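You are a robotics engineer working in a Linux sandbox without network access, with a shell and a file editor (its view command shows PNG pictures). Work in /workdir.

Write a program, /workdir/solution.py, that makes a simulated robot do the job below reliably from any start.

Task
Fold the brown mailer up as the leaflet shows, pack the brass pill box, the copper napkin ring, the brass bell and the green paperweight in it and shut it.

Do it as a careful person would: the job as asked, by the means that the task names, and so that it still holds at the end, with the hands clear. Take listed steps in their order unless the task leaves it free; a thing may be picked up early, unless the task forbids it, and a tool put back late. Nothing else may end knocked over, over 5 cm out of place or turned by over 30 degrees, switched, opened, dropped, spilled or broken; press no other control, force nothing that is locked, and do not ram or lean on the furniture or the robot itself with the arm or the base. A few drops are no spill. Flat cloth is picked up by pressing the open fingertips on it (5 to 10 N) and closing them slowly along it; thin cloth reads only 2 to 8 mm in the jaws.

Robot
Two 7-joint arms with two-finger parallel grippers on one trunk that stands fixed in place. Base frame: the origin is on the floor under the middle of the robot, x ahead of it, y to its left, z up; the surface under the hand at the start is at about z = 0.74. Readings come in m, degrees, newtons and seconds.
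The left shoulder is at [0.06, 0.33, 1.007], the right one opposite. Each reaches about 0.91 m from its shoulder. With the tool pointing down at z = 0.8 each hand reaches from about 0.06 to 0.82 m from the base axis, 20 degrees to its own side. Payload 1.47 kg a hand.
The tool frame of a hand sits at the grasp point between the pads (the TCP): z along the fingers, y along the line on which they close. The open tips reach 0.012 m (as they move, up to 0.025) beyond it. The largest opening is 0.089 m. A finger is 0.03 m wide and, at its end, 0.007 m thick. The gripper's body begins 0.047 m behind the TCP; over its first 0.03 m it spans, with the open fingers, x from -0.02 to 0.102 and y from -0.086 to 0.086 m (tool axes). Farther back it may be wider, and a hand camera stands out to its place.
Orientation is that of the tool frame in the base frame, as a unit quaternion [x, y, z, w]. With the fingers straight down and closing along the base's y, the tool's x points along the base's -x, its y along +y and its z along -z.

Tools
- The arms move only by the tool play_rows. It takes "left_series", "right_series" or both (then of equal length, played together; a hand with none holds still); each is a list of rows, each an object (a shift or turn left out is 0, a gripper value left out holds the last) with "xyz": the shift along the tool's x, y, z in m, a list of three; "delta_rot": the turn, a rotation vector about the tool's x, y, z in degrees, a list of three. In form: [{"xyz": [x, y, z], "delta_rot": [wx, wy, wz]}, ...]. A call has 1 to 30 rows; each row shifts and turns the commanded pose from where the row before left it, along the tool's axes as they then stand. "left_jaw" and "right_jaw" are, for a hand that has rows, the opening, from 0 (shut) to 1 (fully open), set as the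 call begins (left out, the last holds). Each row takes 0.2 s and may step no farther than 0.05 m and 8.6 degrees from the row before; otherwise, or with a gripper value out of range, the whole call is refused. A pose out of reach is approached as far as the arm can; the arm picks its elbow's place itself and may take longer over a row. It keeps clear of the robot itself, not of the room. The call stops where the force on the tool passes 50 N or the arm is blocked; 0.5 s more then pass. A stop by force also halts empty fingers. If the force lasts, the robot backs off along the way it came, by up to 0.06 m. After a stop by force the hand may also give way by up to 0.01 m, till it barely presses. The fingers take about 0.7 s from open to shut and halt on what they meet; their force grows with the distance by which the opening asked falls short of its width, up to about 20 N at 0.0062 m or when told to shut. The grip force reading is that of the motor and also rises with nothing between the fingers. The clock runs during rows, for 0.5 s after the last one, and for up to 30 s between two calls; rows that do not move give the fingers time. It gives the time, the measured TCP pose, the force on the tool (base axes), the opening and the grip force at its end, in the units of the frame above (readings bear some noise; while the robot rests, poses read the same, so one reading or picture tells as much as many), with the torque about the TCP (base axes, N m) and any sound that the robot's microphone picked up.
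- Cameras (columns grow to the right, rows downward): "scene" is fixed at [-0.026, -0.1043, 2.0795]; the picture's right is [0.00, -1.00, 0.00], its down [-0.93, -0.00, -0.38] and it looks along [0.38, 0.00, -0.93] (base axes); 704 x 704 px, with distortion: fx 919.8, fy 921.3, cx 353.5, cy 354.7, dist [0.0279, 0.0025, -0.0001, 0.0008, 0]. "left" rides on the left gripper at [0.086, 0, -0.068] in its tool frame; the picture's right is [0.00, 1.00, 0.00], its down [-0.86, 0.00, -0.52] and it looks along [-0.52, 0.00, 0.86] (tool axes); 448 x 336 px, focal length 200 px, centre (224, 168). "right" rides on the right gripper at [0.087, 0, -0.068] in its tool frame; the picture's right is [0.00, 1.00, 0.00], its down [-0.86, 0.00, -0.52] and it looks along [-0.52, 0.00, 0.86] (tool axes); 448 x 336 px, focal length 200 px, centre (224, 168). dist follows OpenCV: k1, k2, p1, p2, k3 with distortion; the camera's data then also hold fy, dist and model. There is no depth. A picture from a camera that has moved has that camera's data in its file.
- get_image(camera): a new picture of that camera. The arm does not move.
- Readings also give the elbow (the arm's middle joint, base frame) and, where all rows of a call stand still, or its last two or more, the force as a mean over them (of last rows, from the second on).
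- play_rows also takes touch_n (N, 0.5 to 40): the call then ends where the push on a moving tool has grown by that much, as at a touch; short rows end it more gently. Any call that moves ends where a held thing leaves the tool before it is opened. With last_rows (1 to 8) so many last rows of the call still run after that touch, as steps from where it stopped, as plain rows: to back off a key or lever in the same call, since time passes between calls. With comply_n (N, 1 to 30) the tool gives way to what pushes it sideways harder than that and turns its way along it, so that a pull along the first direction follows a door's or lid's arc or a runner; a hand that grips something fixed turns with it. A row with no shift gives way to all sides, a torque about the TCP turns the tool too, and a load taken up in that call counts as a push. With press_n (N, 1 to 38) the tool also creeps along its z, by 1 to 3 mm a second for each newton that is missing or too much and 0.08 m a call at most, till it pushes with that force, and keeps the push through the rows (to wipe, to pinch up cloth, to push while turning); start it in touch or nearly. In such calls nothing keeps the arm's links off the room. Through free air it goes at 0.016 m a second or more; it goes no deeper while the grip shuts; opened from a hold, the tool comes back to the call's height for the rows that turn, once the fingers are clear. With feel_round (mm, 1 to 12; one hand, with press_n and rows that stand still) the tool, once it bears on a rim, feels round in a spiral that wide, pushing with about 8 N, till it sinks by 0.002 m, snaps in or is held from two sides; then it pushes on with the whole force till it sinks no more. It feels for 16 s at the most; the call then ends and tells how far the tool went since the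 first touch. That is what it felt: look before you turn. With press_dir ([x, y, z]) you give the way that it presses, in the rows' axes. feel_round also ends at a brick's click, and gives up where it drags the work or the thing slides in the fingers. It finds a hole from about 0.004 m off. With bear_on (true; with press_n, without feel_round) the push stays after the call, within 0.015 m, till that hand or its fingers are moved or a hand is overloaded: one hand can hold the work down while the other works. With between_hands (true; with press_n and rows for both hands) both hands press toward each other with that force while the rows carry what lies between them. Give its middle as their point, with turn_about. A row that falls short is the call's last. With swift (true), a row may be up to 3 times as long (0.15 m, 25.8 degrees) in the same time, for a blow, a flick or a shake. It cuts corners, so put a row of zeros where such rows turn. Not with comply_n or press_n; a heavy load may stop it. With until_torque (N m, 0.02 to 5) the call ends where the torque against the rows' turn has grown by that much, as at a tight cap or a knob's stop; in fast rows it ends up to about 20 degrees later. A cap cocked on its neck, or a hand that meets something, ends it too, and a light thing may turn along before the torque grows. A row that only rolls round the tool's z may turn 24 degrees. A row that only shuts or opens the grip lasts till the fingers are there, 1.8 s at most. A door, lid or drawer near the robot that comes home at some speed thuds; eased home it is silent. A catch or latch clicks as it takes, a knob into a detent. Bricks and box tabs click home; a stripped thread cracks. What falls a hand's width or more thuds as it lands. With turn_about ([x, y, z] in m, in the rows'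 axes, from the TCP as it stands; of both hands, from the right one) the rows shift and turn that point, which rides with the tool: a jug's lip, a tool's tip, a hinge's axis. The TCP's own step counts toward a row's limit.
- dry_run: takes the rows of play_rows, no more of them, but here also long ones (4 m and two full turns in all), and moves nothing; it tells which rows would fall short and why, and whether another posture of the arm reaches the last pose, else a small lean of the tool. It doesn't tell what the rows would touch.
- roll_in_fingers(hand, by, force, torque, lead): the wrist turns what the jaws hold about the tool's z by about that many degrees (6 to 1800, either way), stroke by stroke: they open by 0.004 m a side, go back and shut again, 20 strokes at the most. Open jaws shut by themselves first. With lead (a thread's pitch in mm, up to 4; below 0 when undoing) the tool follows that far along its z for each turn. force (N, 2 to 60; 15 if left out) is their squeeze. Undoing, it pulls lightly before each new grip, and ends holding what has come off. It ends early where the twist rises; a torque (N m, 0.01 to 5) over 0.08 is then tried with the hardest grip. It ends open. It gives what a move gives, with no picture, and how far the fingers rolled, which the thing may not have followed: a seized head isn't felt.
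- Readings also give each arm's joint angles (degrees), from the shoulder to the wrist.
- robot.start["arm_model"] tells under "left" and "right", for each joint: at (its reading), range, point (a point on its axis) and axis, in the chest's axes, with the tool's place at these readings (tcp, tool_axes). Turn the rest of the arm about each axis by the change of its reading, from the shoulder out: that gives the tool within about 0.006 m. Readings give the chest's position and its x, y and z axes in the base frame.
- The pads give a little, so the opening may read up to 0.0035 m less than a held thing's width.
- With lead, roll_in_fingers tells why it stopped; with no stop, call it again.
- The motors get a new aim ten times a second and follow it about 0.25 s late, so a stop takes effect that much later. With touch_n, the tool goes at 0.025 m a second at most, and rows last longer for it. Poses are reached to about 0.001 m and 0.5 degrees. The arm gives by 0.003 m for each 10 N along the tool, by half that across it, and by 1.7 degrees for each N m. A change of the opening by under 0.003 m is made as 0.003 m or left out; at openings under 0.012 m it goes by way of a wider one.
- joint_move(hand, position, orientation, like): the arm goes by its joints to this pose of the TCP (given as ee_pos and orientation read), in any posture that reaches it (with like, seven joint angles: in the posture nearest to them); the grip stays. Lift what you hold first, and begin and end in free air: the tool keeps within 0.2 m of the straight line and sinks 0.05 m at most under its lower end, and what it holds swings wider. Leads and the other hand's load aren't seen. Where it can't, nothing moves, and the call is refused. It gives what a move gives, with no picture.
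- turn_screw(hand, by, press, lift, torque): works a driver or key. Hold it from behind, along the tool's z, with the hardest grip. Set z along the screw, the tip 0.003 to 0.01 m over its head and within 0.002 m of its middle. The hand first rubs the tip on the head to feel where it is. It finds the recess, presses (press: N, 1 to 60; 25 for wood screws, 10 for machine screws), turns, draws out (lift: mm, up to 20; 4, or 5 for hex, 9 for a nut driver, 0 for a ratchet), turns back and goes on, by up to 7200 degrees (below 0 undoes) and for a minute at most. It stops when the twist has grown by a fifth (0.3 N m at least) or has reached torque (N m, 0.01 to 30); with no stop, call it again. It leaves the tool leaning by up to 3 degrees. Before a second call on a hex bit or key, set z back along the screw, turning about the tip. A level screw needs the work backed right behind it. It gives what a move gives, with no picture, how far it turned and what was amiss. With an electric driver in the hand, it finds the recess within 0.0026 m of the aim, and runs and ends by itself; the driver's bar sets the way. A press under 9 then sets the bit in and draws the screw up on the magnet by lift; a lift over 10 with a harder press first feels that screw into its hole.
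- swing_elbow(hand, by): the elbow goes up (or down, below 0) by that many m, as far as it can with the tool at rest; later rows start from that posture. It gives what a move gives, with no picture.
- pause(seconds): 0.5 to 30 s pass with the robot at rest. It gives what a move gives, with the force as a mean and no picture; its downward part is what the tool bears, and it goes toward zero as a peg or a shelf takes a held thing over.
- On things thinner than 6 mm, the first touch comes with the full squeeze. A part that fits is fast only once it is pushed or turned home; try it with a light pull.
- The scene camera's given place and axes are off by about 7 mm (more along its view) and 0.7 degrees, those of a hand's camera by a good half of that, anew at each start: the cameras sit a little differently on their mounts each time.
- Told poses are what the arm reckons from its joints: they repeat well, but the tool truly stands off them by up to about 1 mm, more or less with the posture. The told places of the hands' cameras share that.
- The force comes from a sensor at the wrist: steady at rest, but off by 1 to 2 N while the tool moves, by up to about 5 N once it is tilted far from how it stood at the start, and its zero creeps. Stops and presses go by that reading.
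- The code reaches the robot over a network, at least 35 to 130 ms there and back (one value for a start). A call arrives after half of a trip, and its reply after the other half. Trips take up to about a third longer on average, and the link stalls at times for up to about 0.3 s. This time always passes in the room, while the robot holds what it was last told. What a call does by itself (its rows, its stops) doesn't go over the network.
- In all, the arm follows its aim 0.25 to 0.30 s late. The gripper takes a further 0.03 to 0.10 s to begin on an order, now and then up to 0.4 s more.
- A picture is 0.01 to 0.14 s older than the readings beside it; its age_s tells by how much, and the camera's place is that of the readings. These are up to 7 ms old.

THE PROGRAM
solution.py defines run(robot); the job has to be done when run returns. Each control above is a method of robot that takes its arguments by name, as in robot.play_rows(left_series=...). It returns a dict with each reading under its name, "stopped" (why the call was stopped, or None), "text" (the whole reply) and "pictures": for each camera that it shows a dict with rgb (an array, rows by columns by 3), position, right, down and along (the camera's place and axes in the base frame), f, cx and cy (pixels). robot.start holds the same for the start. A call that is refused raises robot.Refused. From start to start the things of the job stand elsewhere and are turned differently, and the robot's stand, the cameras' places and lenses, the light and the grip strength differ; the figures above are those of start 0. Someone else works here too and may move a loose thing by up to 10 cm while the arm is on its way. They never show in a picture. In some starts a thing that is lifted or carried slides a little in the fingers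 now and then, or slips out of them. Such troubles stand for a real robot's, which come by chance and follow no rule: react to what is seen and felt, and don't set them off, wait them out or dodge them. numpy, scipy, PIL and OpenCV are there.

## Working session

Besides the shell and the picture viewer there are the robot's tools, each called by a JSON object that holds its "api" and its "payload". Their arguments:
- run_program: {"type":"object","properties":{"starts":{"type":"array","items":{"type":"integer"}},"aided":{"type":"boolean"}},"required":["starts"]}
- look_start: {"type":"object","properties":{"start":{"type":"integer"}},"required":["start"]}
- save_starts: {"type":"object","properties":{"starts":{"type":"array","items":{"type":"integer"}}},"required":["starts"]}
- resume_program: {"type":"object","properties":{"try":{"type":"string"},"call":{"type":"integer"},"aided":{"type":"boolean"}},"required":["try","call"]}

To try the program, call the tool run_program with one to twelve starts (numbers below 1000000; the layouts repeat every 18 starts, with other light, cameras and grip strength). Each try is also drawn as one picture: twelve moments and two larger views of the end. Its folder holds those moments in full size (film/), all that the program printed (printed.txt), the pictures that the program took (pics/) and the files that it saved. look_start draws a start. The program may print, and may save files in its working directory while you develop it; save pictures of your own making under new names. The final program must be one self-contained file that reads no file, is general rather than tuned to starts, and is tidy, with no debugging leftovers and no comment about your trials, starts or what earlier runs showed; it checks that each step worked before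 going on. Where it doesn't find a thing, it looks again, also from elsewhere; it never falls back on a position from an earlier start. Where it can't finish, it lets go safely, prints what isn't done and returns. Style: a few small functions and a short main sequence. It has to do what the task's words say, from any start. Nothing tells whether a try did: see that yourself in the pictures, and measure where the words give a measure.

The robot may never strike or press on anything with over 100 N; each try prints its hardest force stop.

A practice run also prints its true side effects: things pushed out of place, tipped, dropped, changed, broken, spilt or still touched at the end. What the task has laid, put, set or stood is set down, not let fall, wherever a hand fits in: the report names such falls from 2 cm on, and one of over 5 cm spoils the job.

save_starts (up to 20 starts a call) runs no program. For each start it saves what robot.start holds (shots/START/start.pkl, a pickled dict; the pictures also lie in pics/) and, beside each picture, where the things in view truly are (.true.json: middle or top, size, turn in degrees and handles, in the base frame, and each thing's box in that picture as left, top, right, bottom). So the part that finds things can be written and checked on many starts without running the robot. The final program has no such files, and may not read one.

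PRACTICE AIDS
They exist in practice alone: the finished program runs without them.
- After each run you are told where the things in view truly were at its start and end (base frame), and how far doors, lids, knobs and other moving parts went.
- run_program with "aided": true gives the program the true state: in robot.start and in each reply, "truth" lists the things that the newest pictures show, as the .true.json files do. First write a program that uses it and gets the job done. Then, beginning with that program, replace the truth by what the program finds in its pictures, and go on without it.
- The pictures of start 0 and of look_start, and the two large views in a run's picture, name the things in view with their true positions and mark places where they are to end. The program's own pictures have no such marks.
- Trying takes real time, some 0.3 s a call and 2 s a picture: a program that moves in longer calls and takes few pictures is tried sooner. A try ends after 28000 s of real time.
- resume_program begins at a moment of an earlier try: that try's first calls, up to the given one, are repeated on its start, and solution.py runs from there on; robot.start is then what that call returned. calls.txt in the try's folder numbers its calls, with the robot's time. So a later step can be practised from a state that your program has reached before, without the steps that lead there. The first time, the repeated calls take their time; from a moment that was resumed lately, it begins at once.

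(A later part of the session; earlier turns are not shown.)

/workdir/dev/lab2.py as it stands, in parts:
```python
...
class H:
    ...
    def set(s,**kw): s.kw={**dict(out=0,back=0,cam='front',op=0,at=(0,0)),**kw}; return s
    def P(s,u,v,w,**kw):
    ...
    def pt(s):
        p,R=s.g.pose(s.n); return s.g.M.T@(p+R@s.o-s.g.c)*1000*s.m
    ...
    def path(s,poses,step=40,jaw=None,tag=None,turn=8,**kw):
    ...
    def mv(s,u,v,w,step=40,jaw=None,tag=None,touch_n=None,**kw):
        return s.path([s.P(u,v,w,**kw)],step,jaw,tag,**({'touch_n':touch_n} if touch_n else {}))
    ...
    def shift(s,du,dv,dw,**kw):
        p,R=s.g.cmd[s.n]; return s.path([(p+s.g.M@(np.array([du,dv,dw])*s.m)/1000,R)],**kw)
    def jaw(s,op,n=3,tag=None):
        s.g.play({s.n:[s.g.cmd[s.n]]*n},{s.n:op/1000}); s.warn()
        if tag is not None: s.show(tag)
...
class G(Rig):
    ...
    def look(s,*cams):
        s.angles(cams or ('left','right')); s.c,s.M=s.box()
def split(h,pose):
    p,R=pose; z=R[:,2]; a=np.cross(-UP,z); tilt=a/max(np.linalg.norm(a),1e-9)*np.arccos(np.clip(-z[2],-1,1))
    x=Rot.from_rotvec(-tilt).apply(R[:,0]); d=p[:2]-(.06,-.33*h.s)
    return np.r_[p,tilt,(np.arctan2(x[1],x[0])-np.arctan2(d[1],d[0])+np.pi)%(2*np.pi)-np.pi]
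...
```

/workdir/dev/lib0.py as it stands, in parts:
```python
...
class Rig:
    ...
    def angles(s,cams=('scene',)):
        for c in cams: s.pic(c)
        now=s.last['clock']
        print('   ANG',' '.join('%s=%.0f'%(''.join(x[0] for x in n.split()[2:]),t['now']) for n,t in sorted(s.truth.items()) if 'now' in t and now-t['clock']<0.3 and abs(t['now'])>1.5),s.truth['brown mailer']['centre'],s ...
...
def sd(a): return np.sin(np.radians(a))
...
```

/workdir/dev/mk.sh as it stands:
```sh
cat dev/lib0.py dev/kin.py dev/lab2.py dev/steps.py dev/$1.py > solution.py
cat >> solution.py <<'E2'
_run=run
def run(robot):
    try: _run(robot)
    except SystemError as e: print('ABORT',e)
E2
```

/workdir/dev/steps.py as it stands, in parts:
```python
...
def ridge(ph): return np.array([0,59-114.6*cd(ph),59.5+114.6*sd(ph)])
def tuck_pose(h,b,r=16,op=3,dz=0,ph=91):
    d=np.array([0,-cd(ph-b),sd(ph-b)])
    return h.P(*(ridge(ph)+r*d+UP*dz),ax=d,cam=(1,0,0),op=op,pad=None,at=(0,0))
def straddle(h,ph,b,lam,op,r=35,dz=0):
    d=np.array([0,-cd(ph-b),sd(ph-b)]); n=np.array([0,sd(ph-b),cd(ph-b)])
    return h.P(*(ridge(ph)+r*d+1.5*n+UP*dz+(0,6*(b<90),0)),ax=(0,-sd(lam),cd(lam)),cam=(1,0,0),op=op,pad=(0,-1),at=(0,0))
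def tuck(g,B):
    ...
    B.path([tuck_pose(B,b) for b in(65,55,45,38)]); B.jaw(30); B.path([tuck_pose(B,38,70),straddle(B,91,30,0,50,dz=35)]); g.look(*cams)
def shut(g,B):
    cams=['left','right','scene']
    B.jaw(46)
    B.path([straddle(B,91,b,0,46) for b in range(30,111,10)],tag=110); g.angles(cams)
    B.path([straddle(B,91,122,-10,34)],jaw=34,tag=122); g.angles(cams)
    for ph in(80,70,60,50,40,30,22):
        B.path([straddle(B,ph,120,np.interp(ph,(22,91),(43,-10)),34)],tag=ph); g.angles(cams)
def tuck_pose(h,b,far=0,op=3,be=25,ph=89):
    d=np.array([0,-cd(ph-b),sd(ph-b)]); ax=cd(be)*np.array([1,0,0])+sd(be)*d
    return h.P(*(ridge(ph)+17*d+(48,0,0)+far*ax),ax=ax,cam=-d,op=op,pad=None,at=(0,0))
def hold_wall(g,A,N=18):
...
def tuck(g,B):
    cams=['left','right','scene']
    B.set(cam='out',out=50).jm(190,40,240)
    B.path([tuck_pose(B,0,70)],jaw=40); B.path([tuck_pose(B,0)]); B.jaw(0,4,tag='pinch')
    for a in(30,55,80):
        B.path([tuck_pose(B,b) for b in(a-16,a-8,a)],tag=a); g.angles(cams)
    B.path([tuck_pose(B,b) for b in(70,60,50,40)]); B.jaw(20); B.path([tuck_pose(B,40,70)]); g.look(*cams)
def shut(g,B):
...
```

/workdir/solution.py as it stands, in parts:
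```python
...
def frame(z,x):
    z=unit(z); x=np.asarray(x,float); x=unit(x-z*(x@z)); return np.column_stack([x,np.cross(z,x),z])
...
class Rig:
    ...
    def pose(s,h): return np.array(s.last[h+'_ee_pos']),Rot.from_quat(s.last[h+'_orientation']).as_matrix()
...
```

{"api": "resume_program", "payload": {"try": "061_start17", "call": 526, "aided": true}}

```text
start 17: the program ran to its end; ended at 496 s after 68 calls; force stops 0; side effects: order box flap is still touched; order box right side is still touched; order box right roll is still touched; picture: runs/064_start17/film.png
truly, at the start (base frame, m): brown mailer middle [0.475, -0.036, 0.741], turned -85.0 degrees; brass pill box middle [0.407, 0.306, 0.751], turned 72.0 degrees; brown mailer inside top [0.479, -0.036, 0.743], turned -85.0 degrees; copper napkin ring middle [0.607, 0.298, 0.753], turned 92.0 degrees; brass bell middle [0.394, -0.298, 0.756], turned -61.0 degrees; green paperweight middle [0.634, -0.183, 0.749], turned 23.0 degrees; brown mailer left inner wall middle [0.459, 0.15, 0.741], turned to 0.0 degrees (shut 90.0, open 0.0); brown mailer left wall top middle [0.461, 0.118, 0.741], turned to 0.0 degrees (shut 90.0, open 0.0); brown mailer left outer wall middle [0.464, 0.086, 0.741], turned to -0.0 degrees (shut 90.0, open 0.0); brown mailer left back ear middle [0.551, 0.087, 0.741], turned to 0.0 degrees (shut 90.0, open 0.0); brown mailer left front ear middle [0.378, 0.072, 0.741], turned to -0.0 degrees (shut 90.0, open 0.0); brown mailer right front ear middle [0.398, -0.16, 0.741], turned to -0.0 degrees (shut 90.0, open 0.0); brown mailer right wall top middle [0.488, -0.191, 0.741], turned to 0.0 degrees (shut 90.0, open 0.0); brown mailer right inner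 wall middle [0.491, -0.222, 0.741], turned to 0.0 degrees (shut 90.0, open 0.0); brown mailer right outer wall middle [0.485, -0.159, 0.741], turned to -0.0 degrees (shut 90.0, open 0.0); brown mailer left lid wing middle [0.641, 0.082, 0.741], turned to 0.0 degrees (shut 90.0, open 0.0)
truly, at the end (base frame, m): brown mailer middle [0.497, -0.045, 0.741], turned -93.0 degrees; brown mailer right wall top middle [0.491, -0.134, 0.799], turned to 90.0 degrees (shut 90.0, open 0.0); brown mailer right lid wing middle [0.493, -0.126, 0.785], turned to 91.3 degrees (shut 90.0, open 0.0); brown mailer right outer wall middle [0.491, -0.138, 0.771], turned to 90.4 degrees (shut 90.0, open 0.0); brown mailer tuck flap middle [0.43, -0.041, 0.793], turned to 60.9 degrees (shut 90.0, open 0.0); brown mailer lid middle [0.502, -0.045, 0.806], turned to 85.9 degrees (shut 90.0, open 0.0); brown mailer front wall middle [0.438, -0.041, 0.77], turned to 90.3 degrees (shut 90.0, open 0.0); brown mailer left lid wing middle [0.503, 0.036, 0.785], turned to 91.7 degrees (shut 90.0, open 0.0); brown mailer left wall top middle [0.502, 0.045, 0.8], turned to 90.2 degrees (shut 90.0, open 0.0); brown mailer left front ear middle [0.47, 0.047, 0.769], turned to 89.5 degrees (shut 90.0, open 0.0); brown mailer left inner wall middle [0.502, 0.042, 0.771], turned to 89.1 degrees (shut 90.0, open 0.0); brown mailer back wall middle [0.557, -0.048, 0.771], turned to 87.2 degrees (shut 90.0, open 0.0); brown mailer left outer wall middle [0.502, 0.049, 0.771], turned to 89.5 degrees (shut 90.0, open 0.0); leaflet middle [0.83, -0.317, 0.873], turned -93.0 degrees
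truly, parts that move: brown mailer left inner wall turns from 90 (shut) to 0 (open) degrees: 0 at the start, 0 to 89.1 on the way, 89.1 at the end; brown mailer left wall top turns from 90 (shut) to 0 (open) degrees: 0 at the start, 0 to 90.2 on the way, 90.2 at the end; brown mailer left outer wall turns from 90 (shut) to 0 (open) degrees: -0 at the start, -0 to 89.5 on the way, 89.5 at the end; brown mailer left back ear turns from 90 (shut) to 0 (open) degrees: 0 at the start, 0 to 89.5 on the way, 89.5 at the end; brown mailer left front ear turns from 90 (shut) to 0 (open) degrees: -0 at the start, -0 to 89.5 on the way, 89.5 at the end; brown mailer right front ear turns from 90 (shut) to 0 (open) degrees: -0 at the start, -0 to 89.8 on the way, 89.8 at the end; brown mailer right wall top turns from 90 (shut) to 0 (open) degrees: 0 at the start, 0 to 90 on the way, 90 at the end; brown mailer right inner wall turns from 90 (shut) to 0 (open) degrees: 0 at the start, 0 to 89.3 on the way, 89.2 at the end
128  98  58  12]
   ANG bw=90 fw=89 lbe=90 liw=89 llw=92 lwt=90 l=2 rfe=90 riw=89 rlw=91 row=90 rwt=90 tf=29 [0.489, -0.044, 0.741] -91.0 0
55 l [ 48.2  42.4 184.2] F [-0.5 -1.   1.2] op 3.2 t 474.7 [ 27  11 -10 135 114  60 -25]
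   ANG bw=90 fw=89 lbe=90 llw=92 lwt=90 l=2 rlw=91 row=90 rwt=90 tf=54 [0.489, -0.044, 0.741] -91.0 0
80 l [ 48.3  40.4 177.3] F [ 0.4 -0.6 -0.6] op 3.2 t 476.4 [ 26  15 -10 138 125  72 -58]
   ANG bw=90 fw=89 lbe=90 llw=92 lwt=90 l=2 rlw=91 row=90 rwt=90 tf=79 [0.489, -0.044, 0.742] -91.0 0
   ANG bw=90 fw=89 llw=92 low=90 lwt=90 rfe=90 riw=89 rlw=91 row=90 rwt=90 tf=39 [0.49, -0.044, 0.741] -91.0 0
110 l [ -1.1  23.6 173.1] F [ 2.5 -2.3 12.5] op 47.3 t 486.8 [ 41  28  -4  84   2  68 126]
   ANG bw=91 fw=89 lbe=90 liw=89 llw=92 lwt=90 l=12 rfe=90 riw=89 rlw=91 row=90 rwt=90 tf=71 [0.49, -0.044, 0.741] -91.0 0
89 l [ -1.2  25.9 171. ] F [ 2.4 -3.2 16.7] op 34.5 t 488.3 [ 39  32  -3  78   5  74 124]
   ANG bw=90 fw=89 lbe=90 liw=89 llw=92 lwt=90 l=13 rlw=91 row=90 rwt=90 tf=85 [0.49, -0.044, 0.741] -91.0 0
80 l [ -1.4   9.8 162.9] F [ 3.7 -5.6 16.1] op 34.8 t 489.3 [ 40  30  -3  83   5  72 125]
   ANG bw=89 fw=89 lfe=90 liw=89 llw=92 low=90 lwt=90 l=22 rlw=91 row=90 rwt=90 tf=94 [0.49, -0.044, 0.741] -91.0 0
70 l [ -1.3  -7.7 150.2] F [ 4.2 -8.1 13.6] op 35.1 t 490.2 [ 41  28  -3  88   5  69 125]
   ANG bw=86 fw=89 lbe=90 lfe=90 liw=89 llw=92 low=90 lwt=90 l=38 rlw=91 row=90 rwt=90 tf=96 [0.49, -0.044, 0.741] -91.0 0
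60 l [ -1.  -21.7 134.1] F [ 4.  -6.3  7.4] op 39.7 t 491.1 [ 44  23  -3  98   2  59 128]
   ANG bw=86 fw=89 lbe=90 lfe=90 liw=89 llw=92 low=90 lwt=90 l=50 rlw=91 row=90 rwt=90 tf=82 [0.494, -0.045, 0.741] -93.0 0
50 l [ -0.7 -33.7 117.9] F [ 3.6 -7.2  6.1] op 39.7 t 492.1 [ 47  20  -4 107  -2  51 133]
   ANG bw=86 fw=89 lfe=90 liw=89 llw=92 low=90 lwt=90 l=60 rlw=91 row=90 rwt=90 tf=80 [0.495, -0.045, 0.741] -93.0 0
40 l [ -0.7 -41.5 100.1] F [ 2.4 -6.7  4.1] op 44.7 t 493.0 [ 50  18  -5 114  -8  42 138]
   ANG bw=86 fw=89 liw=89 llw=92 low=90 lwt=90 l=70 rlw=91 row=90 rwt=90 tf=74 [0.495, -0.045, 0.741] -93.0 0
30 l [ -0.4 -47.9  81.8] F [ 3.3 -6.8  2.7] op 47.6 t 494.5 [ 53  17  -7 119 -14  34 145]
   ANG bw=87 fw=90 lfe=90 liw=89 llw=92 low=90 lwt=90 l=79 rlw=91 row=90 rwt=90 tf=68 [0.496, -0.045, 0.741] -93.0 0
22 l [ -0.4 -49.8  67.9] F [ 3.6 -7.6  4.2] op 49.9 t 496.1 [ 57  17 -11 123 -23  28 154]
   ANG bw=87 fw=90 lfe=90 liw=89 llw=92 low=90 lwt=90 l=86 rlw=91 row=90 rwt=90 tf=61 [0.497, -0.045, 0.741] -93.0 0
```

```bash
cd /workdir; head -8 runs/064_start17/printed.txt; sed -n 530,545p runs/064_start17/calls.txt | tr '\n' ';'; python3 - <<'E'
s=open('/workdir/dev/steps.py').read()
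s=s.replace("ridge(ph)+17*d+(48,0,0)","ridge(ph)+24*d+(48,0,0)").replace("for a in(30,55,80):\n        B.path([tuck_pose(B,b) for b in(a-16,a-8,a)]","for a in(48,96):\n        B.path([tuck_pose(B,b) for b in range(a-40,a+1,8)]").replace("for b in(70,60,50,40)]); B.jaw(20); B.path([tuck_pose(B,40,70)])","for b in range(88,47,-8)]); B.jaw(20); B.path([tuck_pose(B,48,70)])")
s+='''
def shut(g,B):
    cams=['left','right','scene']
    B.path([B.P(110,30,240,out=20),straddle(B,89,45,0,50,dz=30,r=38)],jaw=50)
    for ph,b in((89,45),(83,55),(77,66),(75,80),(73,95),(70,110)):
        B.path([straddle(B,ph,b,0,50,r=38)],tag=b); g.angles(cams)
    for ph,lam in((60,0),(50,5),(40,10),(30,15),(22,20)):
        op=(35*sd(118)+2.2)/sd(ph+lam)
        B.path([straddle(B,ph,118,lam,op)],jaw=op,tag=ph); g.angles(cams)
'''
s=s.replace("(0,6*(b<90),0)","(0,np.clip(ph-b+10,0,20)*.3,0)")
open('/workdir/dev/steps.py','w').write(s)
E
sh dev/mk.sh e18
```

```text
   ANG lfe=90 liw=89 llw=92 low=90 lwt=90 rfe=90 riw=89 rlw=91 row=90 rwt=90 [0.489, -0.044, 0.741] -91.0 0
wall r [102.    0.7  56.8] F [-0.1 -0.1  2.2] op 59.7 t 462.4 [ 32  11 -17 134  48  38  68]
held r [101.7   0.9  56.3] F [ 0.2 -2.9 12.5] op 60.9 t 463.1 [ 31  12 -17 133  48  38  67]
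held r [101.3   1.1  56.1] F [ 0.3 -3.4 16.7] op 61.5 t 463.9 [ 31  12 -17 133  48  39  66]
pinch l [ 48.   56.6 191.6] F [-0.5  0.4 -0.1] op 3.2 t 471.8 [ 25  18 -13 116  82  68  50]
30 l [ 48.2  47.6 189.3] F [ 0.4 -1.4  1.4] op 3.2 t 473.1 [ 27  11 -11 128  98  58  12]
   ANG bw=90 fw=89 lbe=90 liw=89 llw=92 lwt=90 l=2 rfe=90 riw=89 rlw=91 row=90 rwt=90 tf=29 [0.489, -0.044, 0.741] -91.0 0
55 l [ 48.2  42.4 184.2] F [-0.5 -1.   1.2] op 3.2 t 474.7 [ 27  11 -10 135 114  60 -25]
530 455.8 s play_rows;531 459.6 s joint_move;532 461.2 s play_rows;533 462.4 s play_rows;534 463.1 s play_rows;535 463.9 s play_rows;536 467.7 s joint_move;537 468.9 s play_rows;538 469.9 s play_rows;539 471.8 s play_rows;540 473.1 s play_rows;541 473.2 s get_image;542 473.2 s get_image;543 473.3 s get_image;544 474.7 s play_rows;545 474.7 s get_image;
```

{"api": "resume_program", "payload": {"try": "061_start17", "call": 526, "aided": true}}

```text
start 17: the program ran to its end; ended at 499 s after 72 calls; force stops 0; side effects: order box lid is still touched; order box flap is still touched; order box right side is still touched; order box right roll is still touched; picture: runs/065_start17/film.png
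truly, at the start (base frame, m): brown mailer middle [0.475, -0.036, 0.741], turned -85.0 degrees; brass pill box middle [0.407, 0.306, 0.751], turned 72.0 degrees; brown mailer inside top [0.479, -0.036, 0.743], turned -85.0 degrees; copper napkin ring middle [0.607, 0.298, 0.753], turned 92.0 degrees; brass bell middle [0.394, -0.298, 0.756], turned -61.0 degrees; green paperweight middle [0.634, -0.183, 0.749], turned 23.0 degrees; brown mailer left inner wall middle [0.459, 0.15, 0.741], turned to 0.0 degrees (shut 90.0, open 0.0); brown mailer left wall top middle [0.461, 0.118, 0.741], turned to 0.0 degrees (shut 90.0, open 0.0); brown mailer left outer wall middle [0.464, 0.086, 0.741], turned to -0.0 degrees (shut 90.0, open 0.0); brown mailer left back ear middle [0.551, 0.087, 0.741], turned to 0.0 degrees (shut 90.0, open 0.0); brown mailer left front ear middle [0.378, 0.072, 0.741], turned to -0.0 degrees (shut 90.0, open 0.0); brown mailer right front ear middle [0.398, -0.16, 0.741], turned to -0.0 degrees (shut 90.0, open 0.0); brown mailer right wall top middle [0.488, -0.191, 0.741], turned to 0.0 degrees (shut 90.0, open 0.0); brown mailer right inner wall middle [0.491, -0.222, 0.741], turned to 0.0 degrees (shut 90.0, open 0.0); brown mailer right outer wall middle [0.485, -0.159, 0.741], turned to -0.0 degrees (shut 90.0, open 0.0); brown mailer left lid wing middle [0.641, 0.082, 0.741], turned to 0.0 degrees (shut 90.0, open 0.0)
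truly, at the end (base frame, m): brown mailer middle [0.49, -0.044, 0.741], turned -91.0 degrees; brass pill box middle [0.463, -0.074, 0.754], turned -4.0 degrees; copper napkin ring middle [0.465, -0.013, 0.756], turned 21.0 degrees; brown mailer tuck flap middle [0.444, -0.043, 0.821], turned to 114.8 degrees (shut 90.0, open 0.0); brown mailer right wall top middle [0.488, -0.134, 0.8], turned to 90.0 degrees (shut 90.0, open 0.0); brown mailer right lid wing middle [0.484, -0.125, 0.804], turned to 91.3 degrees (shut 90.0, open 0.0); brown mailer lid middle [0.496, -0.044, 0.823], turned to 64.4 degrees (shut 90.0, open 0.0); brown mailer right outer wall middle [0.488, -0.137, 0.771], turned to 89.6 degrees (shut 90.0, open 0.0); brown mailer right inner wall middle [0.488, -0.13, 0.771], turned to 89.3 degrees (shut 90.0, open 0.0); brown mailer right front ear middle [0.455, -0.133, 0.769], turned to 89.5 degrees (shut 90.0, open 0.0); brown mailer front wall middle [0.431, -0.042, 0.77], turned to 89.5 degrees (shut 90.0, open 0.0); brown mailer left lid wing middle [0.488, 0.038, 0.804], turned to 91.6 degrees (shut 90.0, open 0.0); brown mailer left wall top middle [0.492, 0.046, 0.8], turned to 90.2 degrees (shut 90.0, open 0.0); brown mailer back wall middle [0.548, -0.045, 0.771], turned to 91.1 degrees (shut 90.0, open 0.0); brown mailer left front ear middle [0.459, 0.047, 0.769], turned to 89.5 degrees (shut 90.0, open 0.0); brown mailer left inner wall middle [0.492, 0.043, 0.771], turned to 89.1 degrees (shut 90.0, open 0.0)
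truly, parts that move: brown mailer left inner wall turns from 90 (shut) to 0 (open) degrees: 0 at the start, 0 to 89.1 on the way, 89.1 at the end; brown mailer left wall top turns from 90 (shut) to 0 (open) degrees: 0 at the start, 0 to 90.2 on the way, 90.2 at the end; brown mailer left outer wall turns from 90 (shut) to 0 (open) degrees: -0 at the start, -0 to 89.5 on the way, 89.5 at the end; brown mailer left back ear turns from 90 (shut) to 0 (open) degrees: 0 at the start, 0 to 89.5 on the way, 89.5 at the end; brown mailer left front ear turns from 90 (shut) to 0 (open) degrees: -0 at the start, -0 to 89.5 on the way, 89.5 at the end; brown mailer right front ear turns from 90 (shut) to 0 (open) degrees: -0 at the start, -0 to 89.6 on the way, 89.5 at the end; brown mailer right wall top turns from 90 (shut) to 0 (open) degrees: 0 at the start, 0 to 90 on the way, 90 at the end; brown mailer right inner wall turns from 90 (shut) to 0 (open) degrees: 0 at the start, 0 to 89.3 on the way, 89.3 at the end
476.0 [ 28  20 -14 140 129  84 -77]
   ANG bw=89 fw=89 liw=89 llw=92 lwt=90 l=4 rlw=91 row=90 rwt=90 tf=93 [0.49, -0.044, 0.741] -91.0 0
   ANG bw=90 fw=89 llw=92 low=90 lwt=90 l=2 rfe=90 riw=89 rlw=91 row=90 rwt=90 tf=47 [0.49, -0.044, 0.741] -91.0 0
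45 l [  0.8  36.6 201.7] F [ 0.4  0.1 -0.1] op 49.9 t 486.2 [ 38  30  -1  77   1  73 126]
   ANG bw=90 fw=89 liw=89 llw=92 lwt=90 l=2 rfe=90 riw=89 rlw=91 row=90 rwt=90 tf=47 [0.49, -0.044, 0.741] -91.0 0
55 l [  0.1  18.3 191.7] F [0.8 0.4 0.9] op 49.9 t 487.9 [ 39  27  -1  83   0  70 127]
   ANG bw=91 fw=89 liw=89 llw=92 lwt=90 l=6 rlw=91 row=90 rwt=90 tf=56 [0.49, -0.044, 0.741] -91.0 0
66 l [  0.1   2.4 180.1] F [0.8 1.1 1.4] op 49.9 t 488.9 [ 40  24  -1  89   0  67 128]
   ANG bw=91 fw=89 liw=89 llw=92 lwt=90 l=11 rlw=91 row=90 rwt=90 tf=66 [0.49, -0.044, 0.741] -91.0 0
80 l [  0.2  -6.5 168.9] F [0.2 0.7 2.2] op 49.9 t 489.8 [ 40  24  -1  92   0  64 129]
   ANG bw=91 fw=89 lfe=90 liw=89 llw=92 low=90 lwt=90 l=16 rlw=91 row=90 rwt=90 tf=77 [0.49, -0.044, 0.741] -91.0 0
95 l [  0.2 -10.9 157.5] F [ 0.8 -0.2  3.7] op 50.5 t 490.7 [ 41  24  -1  94   0  63 129]
   ANG bw=91 fw=89 lfe=90 liw=89 llw=92 low=90 lwt=90 l=18 rlw=91 row=90 rwt=90 tf=90 [0.49, -0.044, 0.741] -91.0 0
110 l [  0.1 -11.2 145.9] F [ 1.3 -1.   4.9] op 50.5 t 491.8 [ 41  24  -1  95   0  61 129]
   ANG bw=91 fw=89 lfe=90 liw=89 llw=92 low=90 lwt=90 l=21 rlw=91 row=90 rwt=90 tf=106 [0.49, -0.044, 0.741] -91.0 0
60 l [  0.2 -18.2 131.7] F [-0.2  1.1  3.1] op 38.9 t 493.2 [ 41  23   0  99   0  58 130]
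   ANG bw=91 fw=89 lfe=90 liw=89 llw=92 low=90 lwt=90 l=26 rlw=91 row=90 rwt=90 tf=116 [0.49, -0.044, 0.741] -91.0 0
50 l [ -0.5 -29.5 117.4] F [-0.5  0.   4.4] op 41.5 t 494.7 [ 44  20  -1 107  -4  50 134]
   ANG bw=91 fw=90 lfe=90 liw=89 llw=92 low=90 lwt=90 l=36 rlw=91 row=90 rwt=90 tf=116 [0.49, -0.044, 0.741] -91.0 0
40 l [ -0.8 -38.1 100.8] F [ 0.9 -0.9  3.7] op 43.5 t 496.2 [ 47  18  -3 114  -9  42 140]
   ANG bw=91 fw=90 lfe=90 liw=89 llw=92 low=90 lwt=90 l=47 rlw=91 row=90 rwt=90 tf=117 [0.49, -0.044, 0.741] -91.0 0
30 l [ -0.9 -43.8  83.8] F [-0.  -1.2  4.6] op 46.7 t 497.7 [ 50  17  -5 119 -16  34 148]
   ANG bw=91 fw=90 liw=89 llw=92 low=90 lwt=90 l=56 riw=89 rlw=91 row=90 rwt=90 tf=117 [0.49, -0.044, 0.741] -91.0 0
22 l [ -0.9 -46.5  69.3] F [-0.1 -2.2  4.1] op 50.8 t 499.2 [ 54  17  -8 123 -25  28 156]
   ANG bw=91 fw=90 lfe=90 liw=89 llw=92 low=90 lwt=90 l=64 rfe=90 riw=89 rlw=91 row=90 rwt=90 tf=115 [0.49, -0.044, 0.741] -91.0 0
```

```bash
cd /workdir; tail -1 runs/065_start17/calls.txt; cat > dev/e19.py <<'E'
def run(robot):
    g=G(robot); A=g.R; B=g.L; g.look('left','right','scene'); cams=['left','right','scene']
    B.path([straddle(B,15,112,20,52,r=32)],jaw=52,tag=15); g.angles(cams)
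    B.set(cam='out',op=52,pad=(0,1),back=-20); B.P(0,0,0); p=B.pt(); print(p)
    B.set(cam='out',op=72,pad=(0,1)); B.path([B.P(*(p-(0,0,2)))],jaw=72,tag='open'); g.angles(cams)
    for w in(70,66,62,59,56,53):
        B.mv(0,p[1]-3,w,tag=w); g.angles(cams)
    B.mv(0,p[1]-3,70,step=5); B.mv(0,p[1]-3,130,step=10); g.angles(cams)
    A.shift(20,0,50); robot.pause(seconds=10); g.angles(cams); robot.pause(seconds=20); g.angles(cams)
E
sh dev/mk.sh e19
```

```text
598 499.4 s get_image
```

{"api": "resume_program", "payload": {"try": "065_start17", "call": 598, "aided": true}}

```text
start 17: the program ran to its end; ended at 543 s after 49 calls; force stops 0; side effects: none; picture: runs/066_start17/film.png
truly, at the start (base frame, m): brown mailer middle [0.475, -0.036, 0.741], turned -85.0 degrees; brass pill box middle [0.407, 0.306, 0.751], turned 72.0 degrees; brown mailer inside top [0.479, -0.036, 0.743], turned -85.0 degrees; copper napkin ring middle [0.607, 0.298, 0.753], turned 92.0 degrees; brass bell middle [0.394, -0.298, 0.756], turned -61.0 degrees; green paperweight middle [0.634, -0.183, 0.749], turned 23.0 degrees; brown mailer left inner wall middle [0.459, 0.15, 0.741], turned to 0.0 degrees (shut 90.0, open 0.0); brown mailer left wall top middle [0.461, 0.118, 0.741], turned to 0.0 degrees (shut 90.0, open 0.0); brown mailer left outer wall middle [0.464, 0.086, 0.741], turned to -0.0 degrees (shut 90.0, open 0.0); brown mailer left back ear middle [0.551, 0.087, 0.741], turned to 0.0 degrees (shut 90.0, open 0.0); brown mailer left front ear middle [0.378, 0.072, 0.741], turned to -0.0 degrees (shut 90.0, open 0.0); brown mailer right front ear middle [0.398, -0.16, 0.741], turned to -0.0 degrees (shut 90.0, open 0.0); brown mailer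 right wall top middle [0.488, -0.191, 0.741], turned to 0.0 degrees (shut 90.0, open 0.0); brown mailer right inner wall middle [0.491, -0.222, 0.741], turned to 0.0 degrees (shut 90.0, open 0.0); brown mailer right outer wall middle [0.485, -0.159, 0.741], turned to -0.0 degrees (shut 90.0, open 0.0); brown mailer left lid wing middle [0.641, 0.082, 0.741], turned to 0.0 degrees (shut 90.0, open 0.0)
truly, at the end (base frame, m): brown mailer middle [0.487, -0.042, 0.741], turned -90.0 degrees; brown mailer right wall top middle [0.487, -0.133, 0.8], turned to 90.0 degrees (shut 90.0, open 0.0); brown mailer right outer wall middle [0.487, -0.136, 0.771], turned to 89.5 degrees (shut 90.0, open 0.0); brown mailer lid middle [0.488, -0.042, 0.797], turned to 91.0 degrees (shut 90.0, open 0.0); brown mailer right lid wing middle [0.487, -0.124, 0.776], turned to 91.3 degrees (shut 90.0, open 0.0); brown mailer right inner wall middle [0.487, -0.129, 0.771], turned to 89.3 degrees (shut 90.0, open 0.0); brown mailer front wall middle [0.428, -0.042, 0.77], turned to 89.2 degrees (shut 90.0, open 0.0); brown mailer tuck flap middle [0.431, -0.042, 0.769], turned to 88.5 degrees (shut 90.0, open 0.0); brown mailer left wall top middle [0.488, 0.048, 0.8], turned to 90.2 degrees (shut 90.0, open 0.0); brown mailer left lid wing middle [0.488, 0.039, 0.776], turned to 91.6 degrees (shut 90.0, open 0.0); brown mailer left inner wall middle [0.488, 0.044, 0.771], turned to 89.1 degrees (shut 90.0, open 0.0); brown mailer back wall middle [0.546, -0.043, 0.771], turned to 91.2 degrees (shut 90.0, open 0.0); brown mailer left outer wall middle [0.488, 0.051, 0.771], turned to 89.5 degrees (shut 90.0, open 0.0); leaflet middle [0.83, -0.317, 0.873], turned -93.0 degrees
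truly, parts that move: brown mailer left inner wall turns from 90 (shut) to 0 (open) degrees: 0 at the start, 0 to 89.1 on the way, 89.1 at the end; brown mailer left wall top turns from 90 (shut) to 0 (open) degrees: 0 at the start, 0 to 90.2 on the way, 90.2 at the end; brown mailer left outer wall turns from 90 (shut) to 0 (open) degrees: -0 at the start, -0 to 89.5 on the way, 89.5 at the end; brown mailer left back ear turns from 90 (shut) to 0 (open) degrees: 0 at the start, 0 to 0 on the way, 0 at the end; brown mailer left front ear turns from 90 (shut) to 0 (open) degrees: -0 at the start, -0 to 89.5 on the way, 89.5 at the end; brown mailer right front ear turns from 90 (shut) to 0 (open) degrees: -0 at the start, -0 to 89.6 on the way, 89.5 at the end; brown mailer right wall top turns from 90 (shut) to 0 (open) degrees: 0 at the start, 0 to 90 on the way, 90 at the end; brown mailer right inner wall turns from 90 (shut) to 0 (open) degrees: 0 at the start, 0 to 89.3 on the way, 89.3 at the end
   ANG bw=91 fw=90 lfe=90 liw=89 llw=92 lwt=90 l=64 rfe=90 riw=89 rlw=91 row=90 rwt=90 tf=115 [0.49, -0.044, 0.741] -91.0 0
15 l [ -0.8 -50.3  57.2] F [-0.2 -3.5  4.2] op 50.8 t 500.3 [ 55  19  -9 123 -26  27 158]
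   ANG bw=90 fw=90 lfe=90 liw=89 llw=92 low=90 lwt=90 l=76 rfe=90 riw=89 rlw=91 row=90 rwt=90 tf=112 [0.49, -0.044, 0.741] -91.0 0
[-1.0105 -1.4977 75.1807]
open l [ 0.3  0.6 72.1] F [1.8 1.5 2.5] op 71.9 t 501.7 [ 42  24   2 110  -1  47 134]
   ANG bw=91 fw=89 lfe=90 liw=89 llw=92 low=90 lwt=90 l=77 rfe=90 riw=89 rlw=91 row=90 rwt=90 tf=99 [0.487, -0.042, 0.741] -90.0 0
70 l [ 1.  -2.5 69.5] F [-0.2  1.9  2.4] op 72.5 t 502.6 [ 42  23   2 111  -1  46 134]
   ANG bw=91 fw=89 lfe=90 liw=89 llw=92 low=90 lwt=90 l=80 riw=89 rlw=91 row=90 rwt=90 tf=98 [0.487, -0.042, 0.741] -90.0 0
66 l [ 0.9 -3.3 64.8] F [0.4 0.6 2.9] op 71.9 t 503.6 [ 42  24   2 111  -2  45 134]
   ANG bw=91 fw=89 lfe=90 liw=89 llw=92 low=90 lwt=90 l=85 riw=89 rlw=91 row=90 rwt=90 tf=94 [0.487, -0.042, 0.741] -90.0 0
62 l [ 1.1 -2.7 61.1] F [ 0.4 -0.   3.4] op 71.9 t 504.5 [ 42  24   2 111  -2  45 134]
   ANG bw=91 fw=89 lfe=90 liw=89 llw=92 low=90 lwt=90 l=89 riw=89 rlw=91 row=90 rwt=90 tf=91 [0.487, -0.042, 0.741] -90.0 0
59 l [ 1.2 -2.7 58.8] F [0.7 0.2 4. ] op 71.9 t 505.4 [ 42  24   2 111  -2  44 134]
   ANG bw=91 fw=89 lfe=90 liw=89 llw=92 low=90 lwt=90 l=91 riw=89 rlw=91 row=90 rwt=90 tf=88 [0.487, -0.042, 0.741] -90.0 0
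56 l [ 1.2 -1.1 57.9] F [1.3 1.4 6.6] op 72.8 t 506.4 [ 42  24   1 111  -2  44 134]
   ANG bw=91 fw=89 lfe=90 liw=89 llw=92 low=90 lwt=90 l=91 riw=89 rlw=91 row=90 rwt=90 tf=88 [0.487, -0.042, 0.741] -90.0 0
53 l [ 1.   0.5 56.9] F [1.3 2.4 8.1] op 73.1 t 507.3 [ 42  24   1 111  -2  44 134]
   ANG bw=91 fw=89 lfe=90 liw=89 llw=92 low=90 lwt=90 l=91 riw=89 rlw=91 row=90 rwt=90 tf=88 [0.487, -0.042, 0.741] -90.0 0
   ANG bw=91 fw=89 lfe=90 liw=89 llw=92 low=90 lwt=90 l=91 riw=89 rlw=91 row=90 rwt=90 tf=88 [0.487, -0.042, 0.741] -90.0 0
   stopped: stopped in row 2 (right hand): the held thing left the tool; the commanded pose is now the
   ANG bw=91 fw=89 liw=89 llw=92 low=90 lwt=90 l=91 riw=89 rlw=91 row=90 rwt=90 tf=88 [0.487, -0.042, 0.741] -90.0 0
   ANG bw=91 fw=89 liw=89 llw=92 low=90 lwt=90 l=91 riw=89 rlw=91 row=90 rwt=90 tf=88 [0.487, -0.042, 0.741] -90.0 0
```

```bash
cd /workdir
python3 - <<'E'
from PIL import Image
Image.open('/workdir/runs/066_start17/film.png').crop((0,600,1280,1000)).save('/tmp/m.png')
E
```

```text
(no output)
```

View /tmp/m.png

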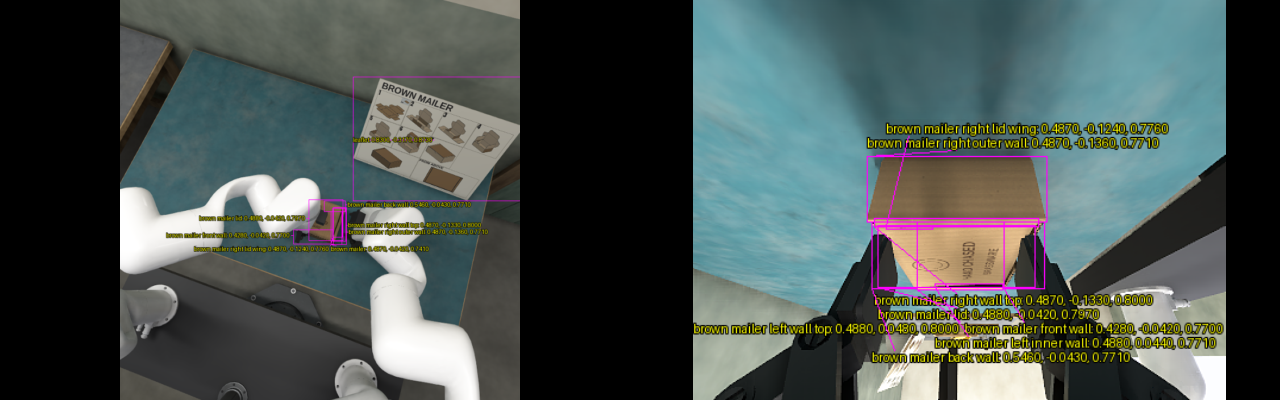

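```bash
cd /workdir; cat runs/*/printed.txt | grep -i "stopped" | sed 's/[0-9]\+/N/g' | cut -c1-330 | sort | uniq -c | sort -rn | head -12; python3 - <<'E'
import json,glob,numpy as np
for k in range(18):
    T={}
    for f in glob.glob(f'shots/{k}/**/*.true.json',recursive=True):
        t=json.load(open(f)); t=t['things'] if isinstance(t,dict) else t
        for x in t: T[x['name']]=x
    m=T.get('brown mailer'); l=T.get('leaflet')
    print(k,'M',m and (m['centre'][:2],m['yaw']),'L',l and (l['centre'][:2],l['yaw']),[ (n.split()[-1][:4],*np.round(t['centre'][:2],2).tolist()) for n,t in T.items() if 'mailer' not in n and n!='leaflet'])
print(l)
E
cat runs/066_start17/pics/$(ls runs/066_start17/pics | grep 'left.json' | head -1)
```

```text
      7    stopped: stopped in row N (right hand): the force on the tool passed its limit at N N (the reading
      4    stopped: stopped in row N (right hand): the held thing left the tool; the commanded pose is now the
      2 stopped in row N (left hand): the arm was blocked; the commanded pose is now the measured one
      2    stopped: stopped in row N (right hand): the force on the tool changed by as much as was asked; the commanded pose now lies on the row's line, as far along as the tool got
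      2    stopped: stopped in row N (left hand): the force on the tool changed by as much as was asked; the commanded pose now lies on the row's line, as far along as the tool got
      2    stopped: stopped in row N (left hand): the arm was blocked; the commanded pose is now the measured one
      1 stopped in row N (right hand): the force on the tool passed its limit at N N (the readings are from after the stop); the commanded pose is now the measured one
      1 stopped in row N (right hand): the force on the tool changed by as much as was asked; the commanded pose now lies on the row's line, as far along as the tool got
      1 ['stopped', 'text', 'clock', 'left_ee_pos', 'left_orientation', 'left_ft_force', 'left_torque', 'left_opening', 'left_grip_force', 'left_joint angles', 'left_elbow', 'right_ee_pos', 'right_orientation', 'right_ft_force', 'right_torque', 'right_opening', 'right_grip_force', 'right_joint angles', 'right_elbow', "right joints allow
      1 ['stopped', 'text', 'clock', 'left_ee_pos', 'left_orientation', 'left_ft_force', 'left_mean force', 'left_torque', 'left_opening', 'left_grip_force', 'left_joint angles', 'left_elbow', 'right_ee_pos', 'right_orientation', 'right_ft_force', 'right_mean force', 'right_torque', 'right_opening', 'right_grip_force', 'right_joint angl
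      1    stopped: stopped in row N (left hand): the force on the tool passed its limit at N N (the readings
      1    stopped: stopped in row N (left hand): the force on the tool passed its limit at N N (the reading
0 M ([0.401, -0.052], -106.0) L None [('box', 0.4, 0.27), ('ring', 0.63, 0.17), ('bell', 0.44, -0.34), ('pape', 0.52, -0.37)]
1 M ([0.448, -0.049], -95.0) L None [('box', 0.46, 0.25), ('ring', 0.76, 0.17), ('bell', 0.57, -0.3), ('pape', 0.57, -0.21)]
2 M ([0.549, 0.028], -124.0) L None [('box', 0.45, 0.25), ('ring', 0.53, 0.36), ('bell', 0.54, -0.31), ('pape', 0.6, -0.2)]
3 M ([0.548, -0.088], -80.0) L None [('box', 0.65, 0.23), ('ring', 0.69, 0.14), ('bell', 0.5, -0.32), ('pape', 0.71, -0.27)]
4 M ([0.479, -0.027], 16.0) L None [('box', 0.41, 0.37), ('ring', 0.74, 0.1), ('bell', 0.49, -0.24), ('pape', 0.31, -0.19)]
5 M ([0.389, 0.058], -98.0) L ([0.768, -0.315], -87.0) [('box', 0.54, 0.34), ('ring', 0.63, 0.23), ('bell', 0.36, -0.34), ('pape', 0.53, -0.29)]
6 M ([0.47, -0.044], -79.0) L None [('box', 0.47, 0.22), ('ring', 0.56, 0.22), ('bell', 0.44, -0.35), ('pape', 0.64, -0.3)]
7 M ([0.412, 0.024], -91.0) L None [('box', 0.4, 0.34), ('ring', 0.63, 0.32), ('bell', 0.41, -0.26), ('pape', 0.67, -0.21)]
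8 M ([0.369, 0.006], -97.0) L None [('box', 0.31, 0.26), ('ring', 0.54, 0.25), ('bell', 0.31, -0.27), ('pape', 0.52, -0.26)]
9 M ([0.503, 0.032], -90.0) L None [('box', 0.37, 0.26), ('ring', 0.64, 0.29), ('bell', 0.6, -0.32), ('pape', 0.5, -0.29)]
10 M ([0.426, 0.106], -113.0) L None [('box', 0.6, 0.4), ('ring', 0.43, 0.38), ('bell', 0.41, -0.28), ('pape', 0.61, -0.18)]
11 M ([0.367, 0.01], -90.0) L None [('box', 0.6, 0.22), ('ring', 0.5, 0.24), ('bell', 0.34, -0.34), ('pape', 0.46, -0.33)]
12 M ([0.393, 0.042], -88.0) L None [('box', 0.38, 0.42), ('ring', 0.65, 0.32), ('bell', 0.56, -0.24), ('pape', 0.61, -0.18)]
13 M ([0.403, -0.017], -119.0) L None [('box', 0.52, 0.24), ('ring', 0.41, 0.35), ('bell', 0.65, -0.27), ('pape', 0.46, -0.28)]
14 M ([0.409, -0.005], -90.0) L None [('box', 0.64, 0.2), ('ring', 0.37, 0.32), ('bell', 0.58, -0.39), ('pape', 0.59, -0.28)]
15 M ([0.62, 0.057], 135.0) L None [('box', 0.68, 0.25), ('ring', 0.44, 0.3), ('bell', 0.67, -0.25), ('pape', 0.52, -0.27)]
16 M ([0.629, -0.071], 14.0) L None [('box', 0.55, 0.29), ('ring', 0.48, 0.22), ('bell', 0.72, -0.24), ('pape', 0.54, -0.31)]
17 M ([0.475, -0.036], -85.0) L None [('box', 0.41, 0.31), ('ring', 0.61, 0.3), ('bell', 0.39, -0.3), ('pape', 0.63, -0.18)]
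None
{"position": [0.4374, 0.0433, 0.9011], "right": [0.9391, -0.0202, 0.343], "down": [-0.1966, -0.8503, 0.4882], "along": [0.2818, -0.526, -0.8024], "f": 200.3, "cx": 224.0, "cy": 168.0, "age_s": 0.032}
```

```bash
mkdir -p /workdir/src; cd /workdir; cat > src/a_motion.py <<'E'
"""Fold the mailer, pack the four wares in it and shut it.

Lengths are in mm, angles in degrees and forces in N.  The mailer's frame has its origin on the
table under the middle of its floor, u to the right, v toward the lid and w up.  A hand's places
are given in that frame, mirrored for the left hand, so that +u is always the hand's own side.
"""
import re
from collections import namedtuple
from functools import partial

import cv2
import numpy as np
from scipy import ndimage
from scipy.spatial.transform import Rotation

OUT, BACK, UP = np.eye(3)
IN, FRONT = -OUT, -BACK
WIDEST = 88.8
Pose = namedtuple("Pose", "p R")


class Trouble(Exception):
    """A step did not go as it should."""


def sin(angle):
    return np.sin(np.radians(angle))


def cos(angle):
    return np.cos(np.radians(angle))


def heading(vector):
    return np.degrees(np.arctan2(vector[1], vector[0]))


def wrap(angle):
    return (angle + 180) % 360 - 180


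def norm(vector):
    return np.linalg.norm(vector, axis=-1)


def turn(rotvec):
    return cv2.Rodrigues(np.radians(np.asarray(rotvec, float)))[0]


def turn_between(a, b):
    return Rotation.from_matrix(a.T @ b).as_rotvec(degrees=True)


def lean(out=0, back=0):
    """Direction from the fingertips to the wrist of a hand that leans outward and backward."""
    return np.array([sin(out) / cos(out), sin(back) / cos(back), 1])


def tool_axes(axis, camera):
    z = -axis / norm(axis)
    y = np.cross(z, camera) / norm(np.cross(z, camera))
    return np.column_stack([np.cross(y, z), y, z])


def tip_length(opening):
    """How far the fingertips reach beyond the TCP; they swing on links of 55 mm."""
    return np.sqrt(55 ** 2 - (opening / 2 - 9) ** 2) - 30


def raised(pose, height):
    return Pose(pose.p + height * UP, pose.R)


# ---------------------------------------------------------------------------------------- motion

class Hand:
    """One arm, with the pose that it was last sent to."""

    def __init__(self, cell, name):
        self.cell, self.name = cell, name
        self.side = 1 if name == "right" else -1
        self.mirror = np.array([self.side, 1, 1])
        self.shoulder = np.array([60, -330 * self.side, 0])
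        self.aim = self.measured()

    def measured(self):
        reply = self.cell.reply
        return Pose(np.array(reply[self.name + "_ee_pos"]) * 1000,
                    Rotation.from_quat(reply[self.name + "_orientation"]).as_matrix())

    def force(self):
        return np.array(self.cell.reply[self.name + "_ft_force"])

    def opening(self):
        return self.cell.reply[self.name + "_opening"] * 1000

    def at(self, u, v, w, axis=UP, camera=OUT, opening=0, pad=None, corner=0):
        """The pose that puts the fingertips, or the tip of the pad on the side `pad`, at (u, v, w)."""
        origin, axes = self.cell.mailer.frame()
        axes = axes * self.mirror
        R = tool_axes(axes @ axis, axes @ camera)
        across = 0 if pad is None else np.sign(R[:, 1] @ axes @ pad) * opening / 2
        return Pose(origin + axes @ (u, v, w) - R @ (corner, across, tip_length(opening)), R)

    def over(self, place, roll, tilt=0, opening=0):
        """The pose with the fingertips at a place in the base frame, leaning toward the camera.

        At roll 0 the camera is on the side away from the shoulder; at 90 it is on the outer side.
        """
        camera = turn((heading(place - self.shoulder) - self.side * roll) * UP)[:, 0]
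        R = tool_axes(cos(tilt) * UP + sin(tilt) * camera, camera)
        return Pose(place - tip_length(opening) * R[:, 2], R)

    def tilt_and_roll(self, pose):
        pivot = np.cross(pose.R[:, 2], UP)
        tilt = pivot / max(norm(pivot), 1e-9) * np.degrees(np.arccos(np.clip(-pose.R[2, 2], -1, 1)))
        camera = turn(-tilt) @ pose.R[:, 0]
        return np.r_[tilt, self.side * wrap(heading(pose.p - self.shoulder) - heading(camera))]

    def swing(self, goal, start=None):
        """A way to the goal on which the wrist does not roll past the end of its range."""
        a, b = (np.r_[pose.p, self.tilt_and_roll(pose)] for pose in (start or self.aim, goal))
        count = int(max(norm((b - a)[:3]) / 35, (norm((b - a)[3:]) + norm((b - a)[:2]) / 10) / 7)) + 2
        return [Pose(x[:3], turn(x[3:6]) @ self.over(x[:3], x[6]).R) for x in np.linspace(a, b, count)[1:]]

    def jump(self, pose):
        """Go to a pose in free air by the joints, ending with the elbow up."""
        like = [self.side * heading(pose.p - self.shoulder) + 12, 5, -12, 115, 0, 65, self.tilt_and_roll(pose)[3]]
        stopped = self.cell.call("joint_move", hand=self.name, position=list(pose.p / 1000), like=like,
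                                 orientation=list(Rotation.from_matrix(pose.R).as_quat()))["stopped"]
        self.aim = self.measured() if stopped else pose
        if stopped:
            raise Trouble(stopped)

    def move(self, *poses, **options):
        return self.cell.move({self: poses}, **options)

    def shift(self, offset, **options):
        return self.move(Pose(self.aim.p + offset, self.aim.R), **options)

    def jaw(self, opening):
        self.move(*[self.aim] * 3, jaw=opening)

    def pinch(self, what):
        """Shut the fingers on one thickness of card."""
        self.jaw(0)
        if not 1.5 < self.opening() < 7:
            raise Trouble(f"the {what} is not between the fingers")

    def bear(self, *forces):
        """Push down with each of these forces in turn, easing off what pushes sideways."""
        for force in forces:
            self.shift(np.clip((self.force() - force * UP) * (0.35, 0.35, 0.42), -6, 6))


def rows_through(starts, paths, step):
    """Cut the hands' paths, which have equally many poses, into rows that run side by side."""
    rows = []
    for goals in zip(*paths):
        turns = [turn_between(a.R, b.R) for a, b in zip(starts, goals)]
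        far = max(norm(b.p - a.p) for a, b in zip(starts, goals))
        count = int(max(far / step, norm(turns).max() / 8.2) - 1e-6) + 1
        rows += [[Pose(a.p + (b.p - a.p) * t, a.R @ turn(by * t)) for a, b, by in zip(starts, goals, turns)]
                 for t in np.arange(1, count + 1) / count]
        starts = goals
    return rows


class Arms:
    """The robot and its newest readings."""

    def __init__(self, robot):
        self.robot, self.reply = robot, dict(robot.start)
        self.hands = self.left, self.right = Hand(self, "left"), Hand(self, "right")

    def call(self, control, **arguments):
        try:
            reply = getattr(self.robot, control)(**arguments)
        except self.robot.Refused as refusal:
            raise Trouble(str(refusal)) from None
        self.reply.update(reply)
        return reply

    def other(self, hand):
        return self.right if hand is self.left else self.left

    def both(self, path, **options):
        return self.move({hand: path(hand) for hand in self.hands}, **options)

    def move(self, paths, step=40, jaw=None, touch=None):
        """Move the hands through their poses; True if a touch that was asked for ended the move."""
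        hands = list(paths)
        rows = rows_through([hand.aim for hand in hands], paths.values(), step)
        extra = {} if touch is None else {"touch_n": touch}
        if jaw is not None:
            extra.update({hand.name + "_jaw": min(jaw / WIDEST, 1) for hand in hands})
        while rows:
            reply = self.play(hands, rows[:30], extra)
            stopped = reply["stopped"] or ""
            if "as was asked" in stopped:
                return True
            if "left the tool" in stopped:
                rest = rows[min(int(re.search(r"\d+|$", stopped)[0] or 30), len(rows)) - 1:]
                rows = rows_through([hand.aim for hand in hands], zip(*rest), 45)
            elif stopped:
                raise Trouble(stopped)
            elif any(norm(hand.aim.p - goal.p) > 6 for hand, goal in zip(hands, rows[:30][-1])):
                raise Trouble("a pose is out of reach")
            else:
                rows = rows_through([hand.aim for hand in hands], zip(*rows[30:]), 45)
        return False

    def play(self, hands, rows, extra):
        series = {}
        for hand, poses in zip(hands, zip(*rows)):
            series[hand.name + "_series"] = [
                {"xyz": list(a.R.T @ (b.p - a.p) / 1000), "delta_rot": list(turn_between(a.R, b.R))}
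                for a, b in zip((hand.aim, *poses), poses)]
        reply = self.call("play_rows", **series, **extra)
        for hand, goal in zip(hands, rows[-1]):
            short = "out of reach" in reply["text"] and norm(hand.measured().p - goal.p) > 3
            hand.aim = hand.measured() if reply["stopped"] or short else goal
        return reply
E
cat > dev/s1.py <<'E'
import pickle
def run(robot):
    c=Arms(robot); shots=[]
    for i,(x,y,z,roll) in enumerate(((420,210,1010,-135),(460,260,1020,-70),(480,200,1010,15),(450,230,990,105))):
        for h in c.hands:
            h.jump(h.over(np.array([x,-y*h.side,z]),roll)); print(h.name,c.reply[h.name+'_joint angles'])
        for h in c.hands:
            r=c.call('get_image',camera=h.name); shots.append((h.name,r['pictures'][h.name],r.get('truth')))
    pickle.dump(shots,open('shots.pkl','wb'))
    print(c.reply['text']); c.left.jaw(40); print(c.reply['text'])
E
cat src/a_motion.py dev/s1.py > solution.py
```

```text
(no output)
```

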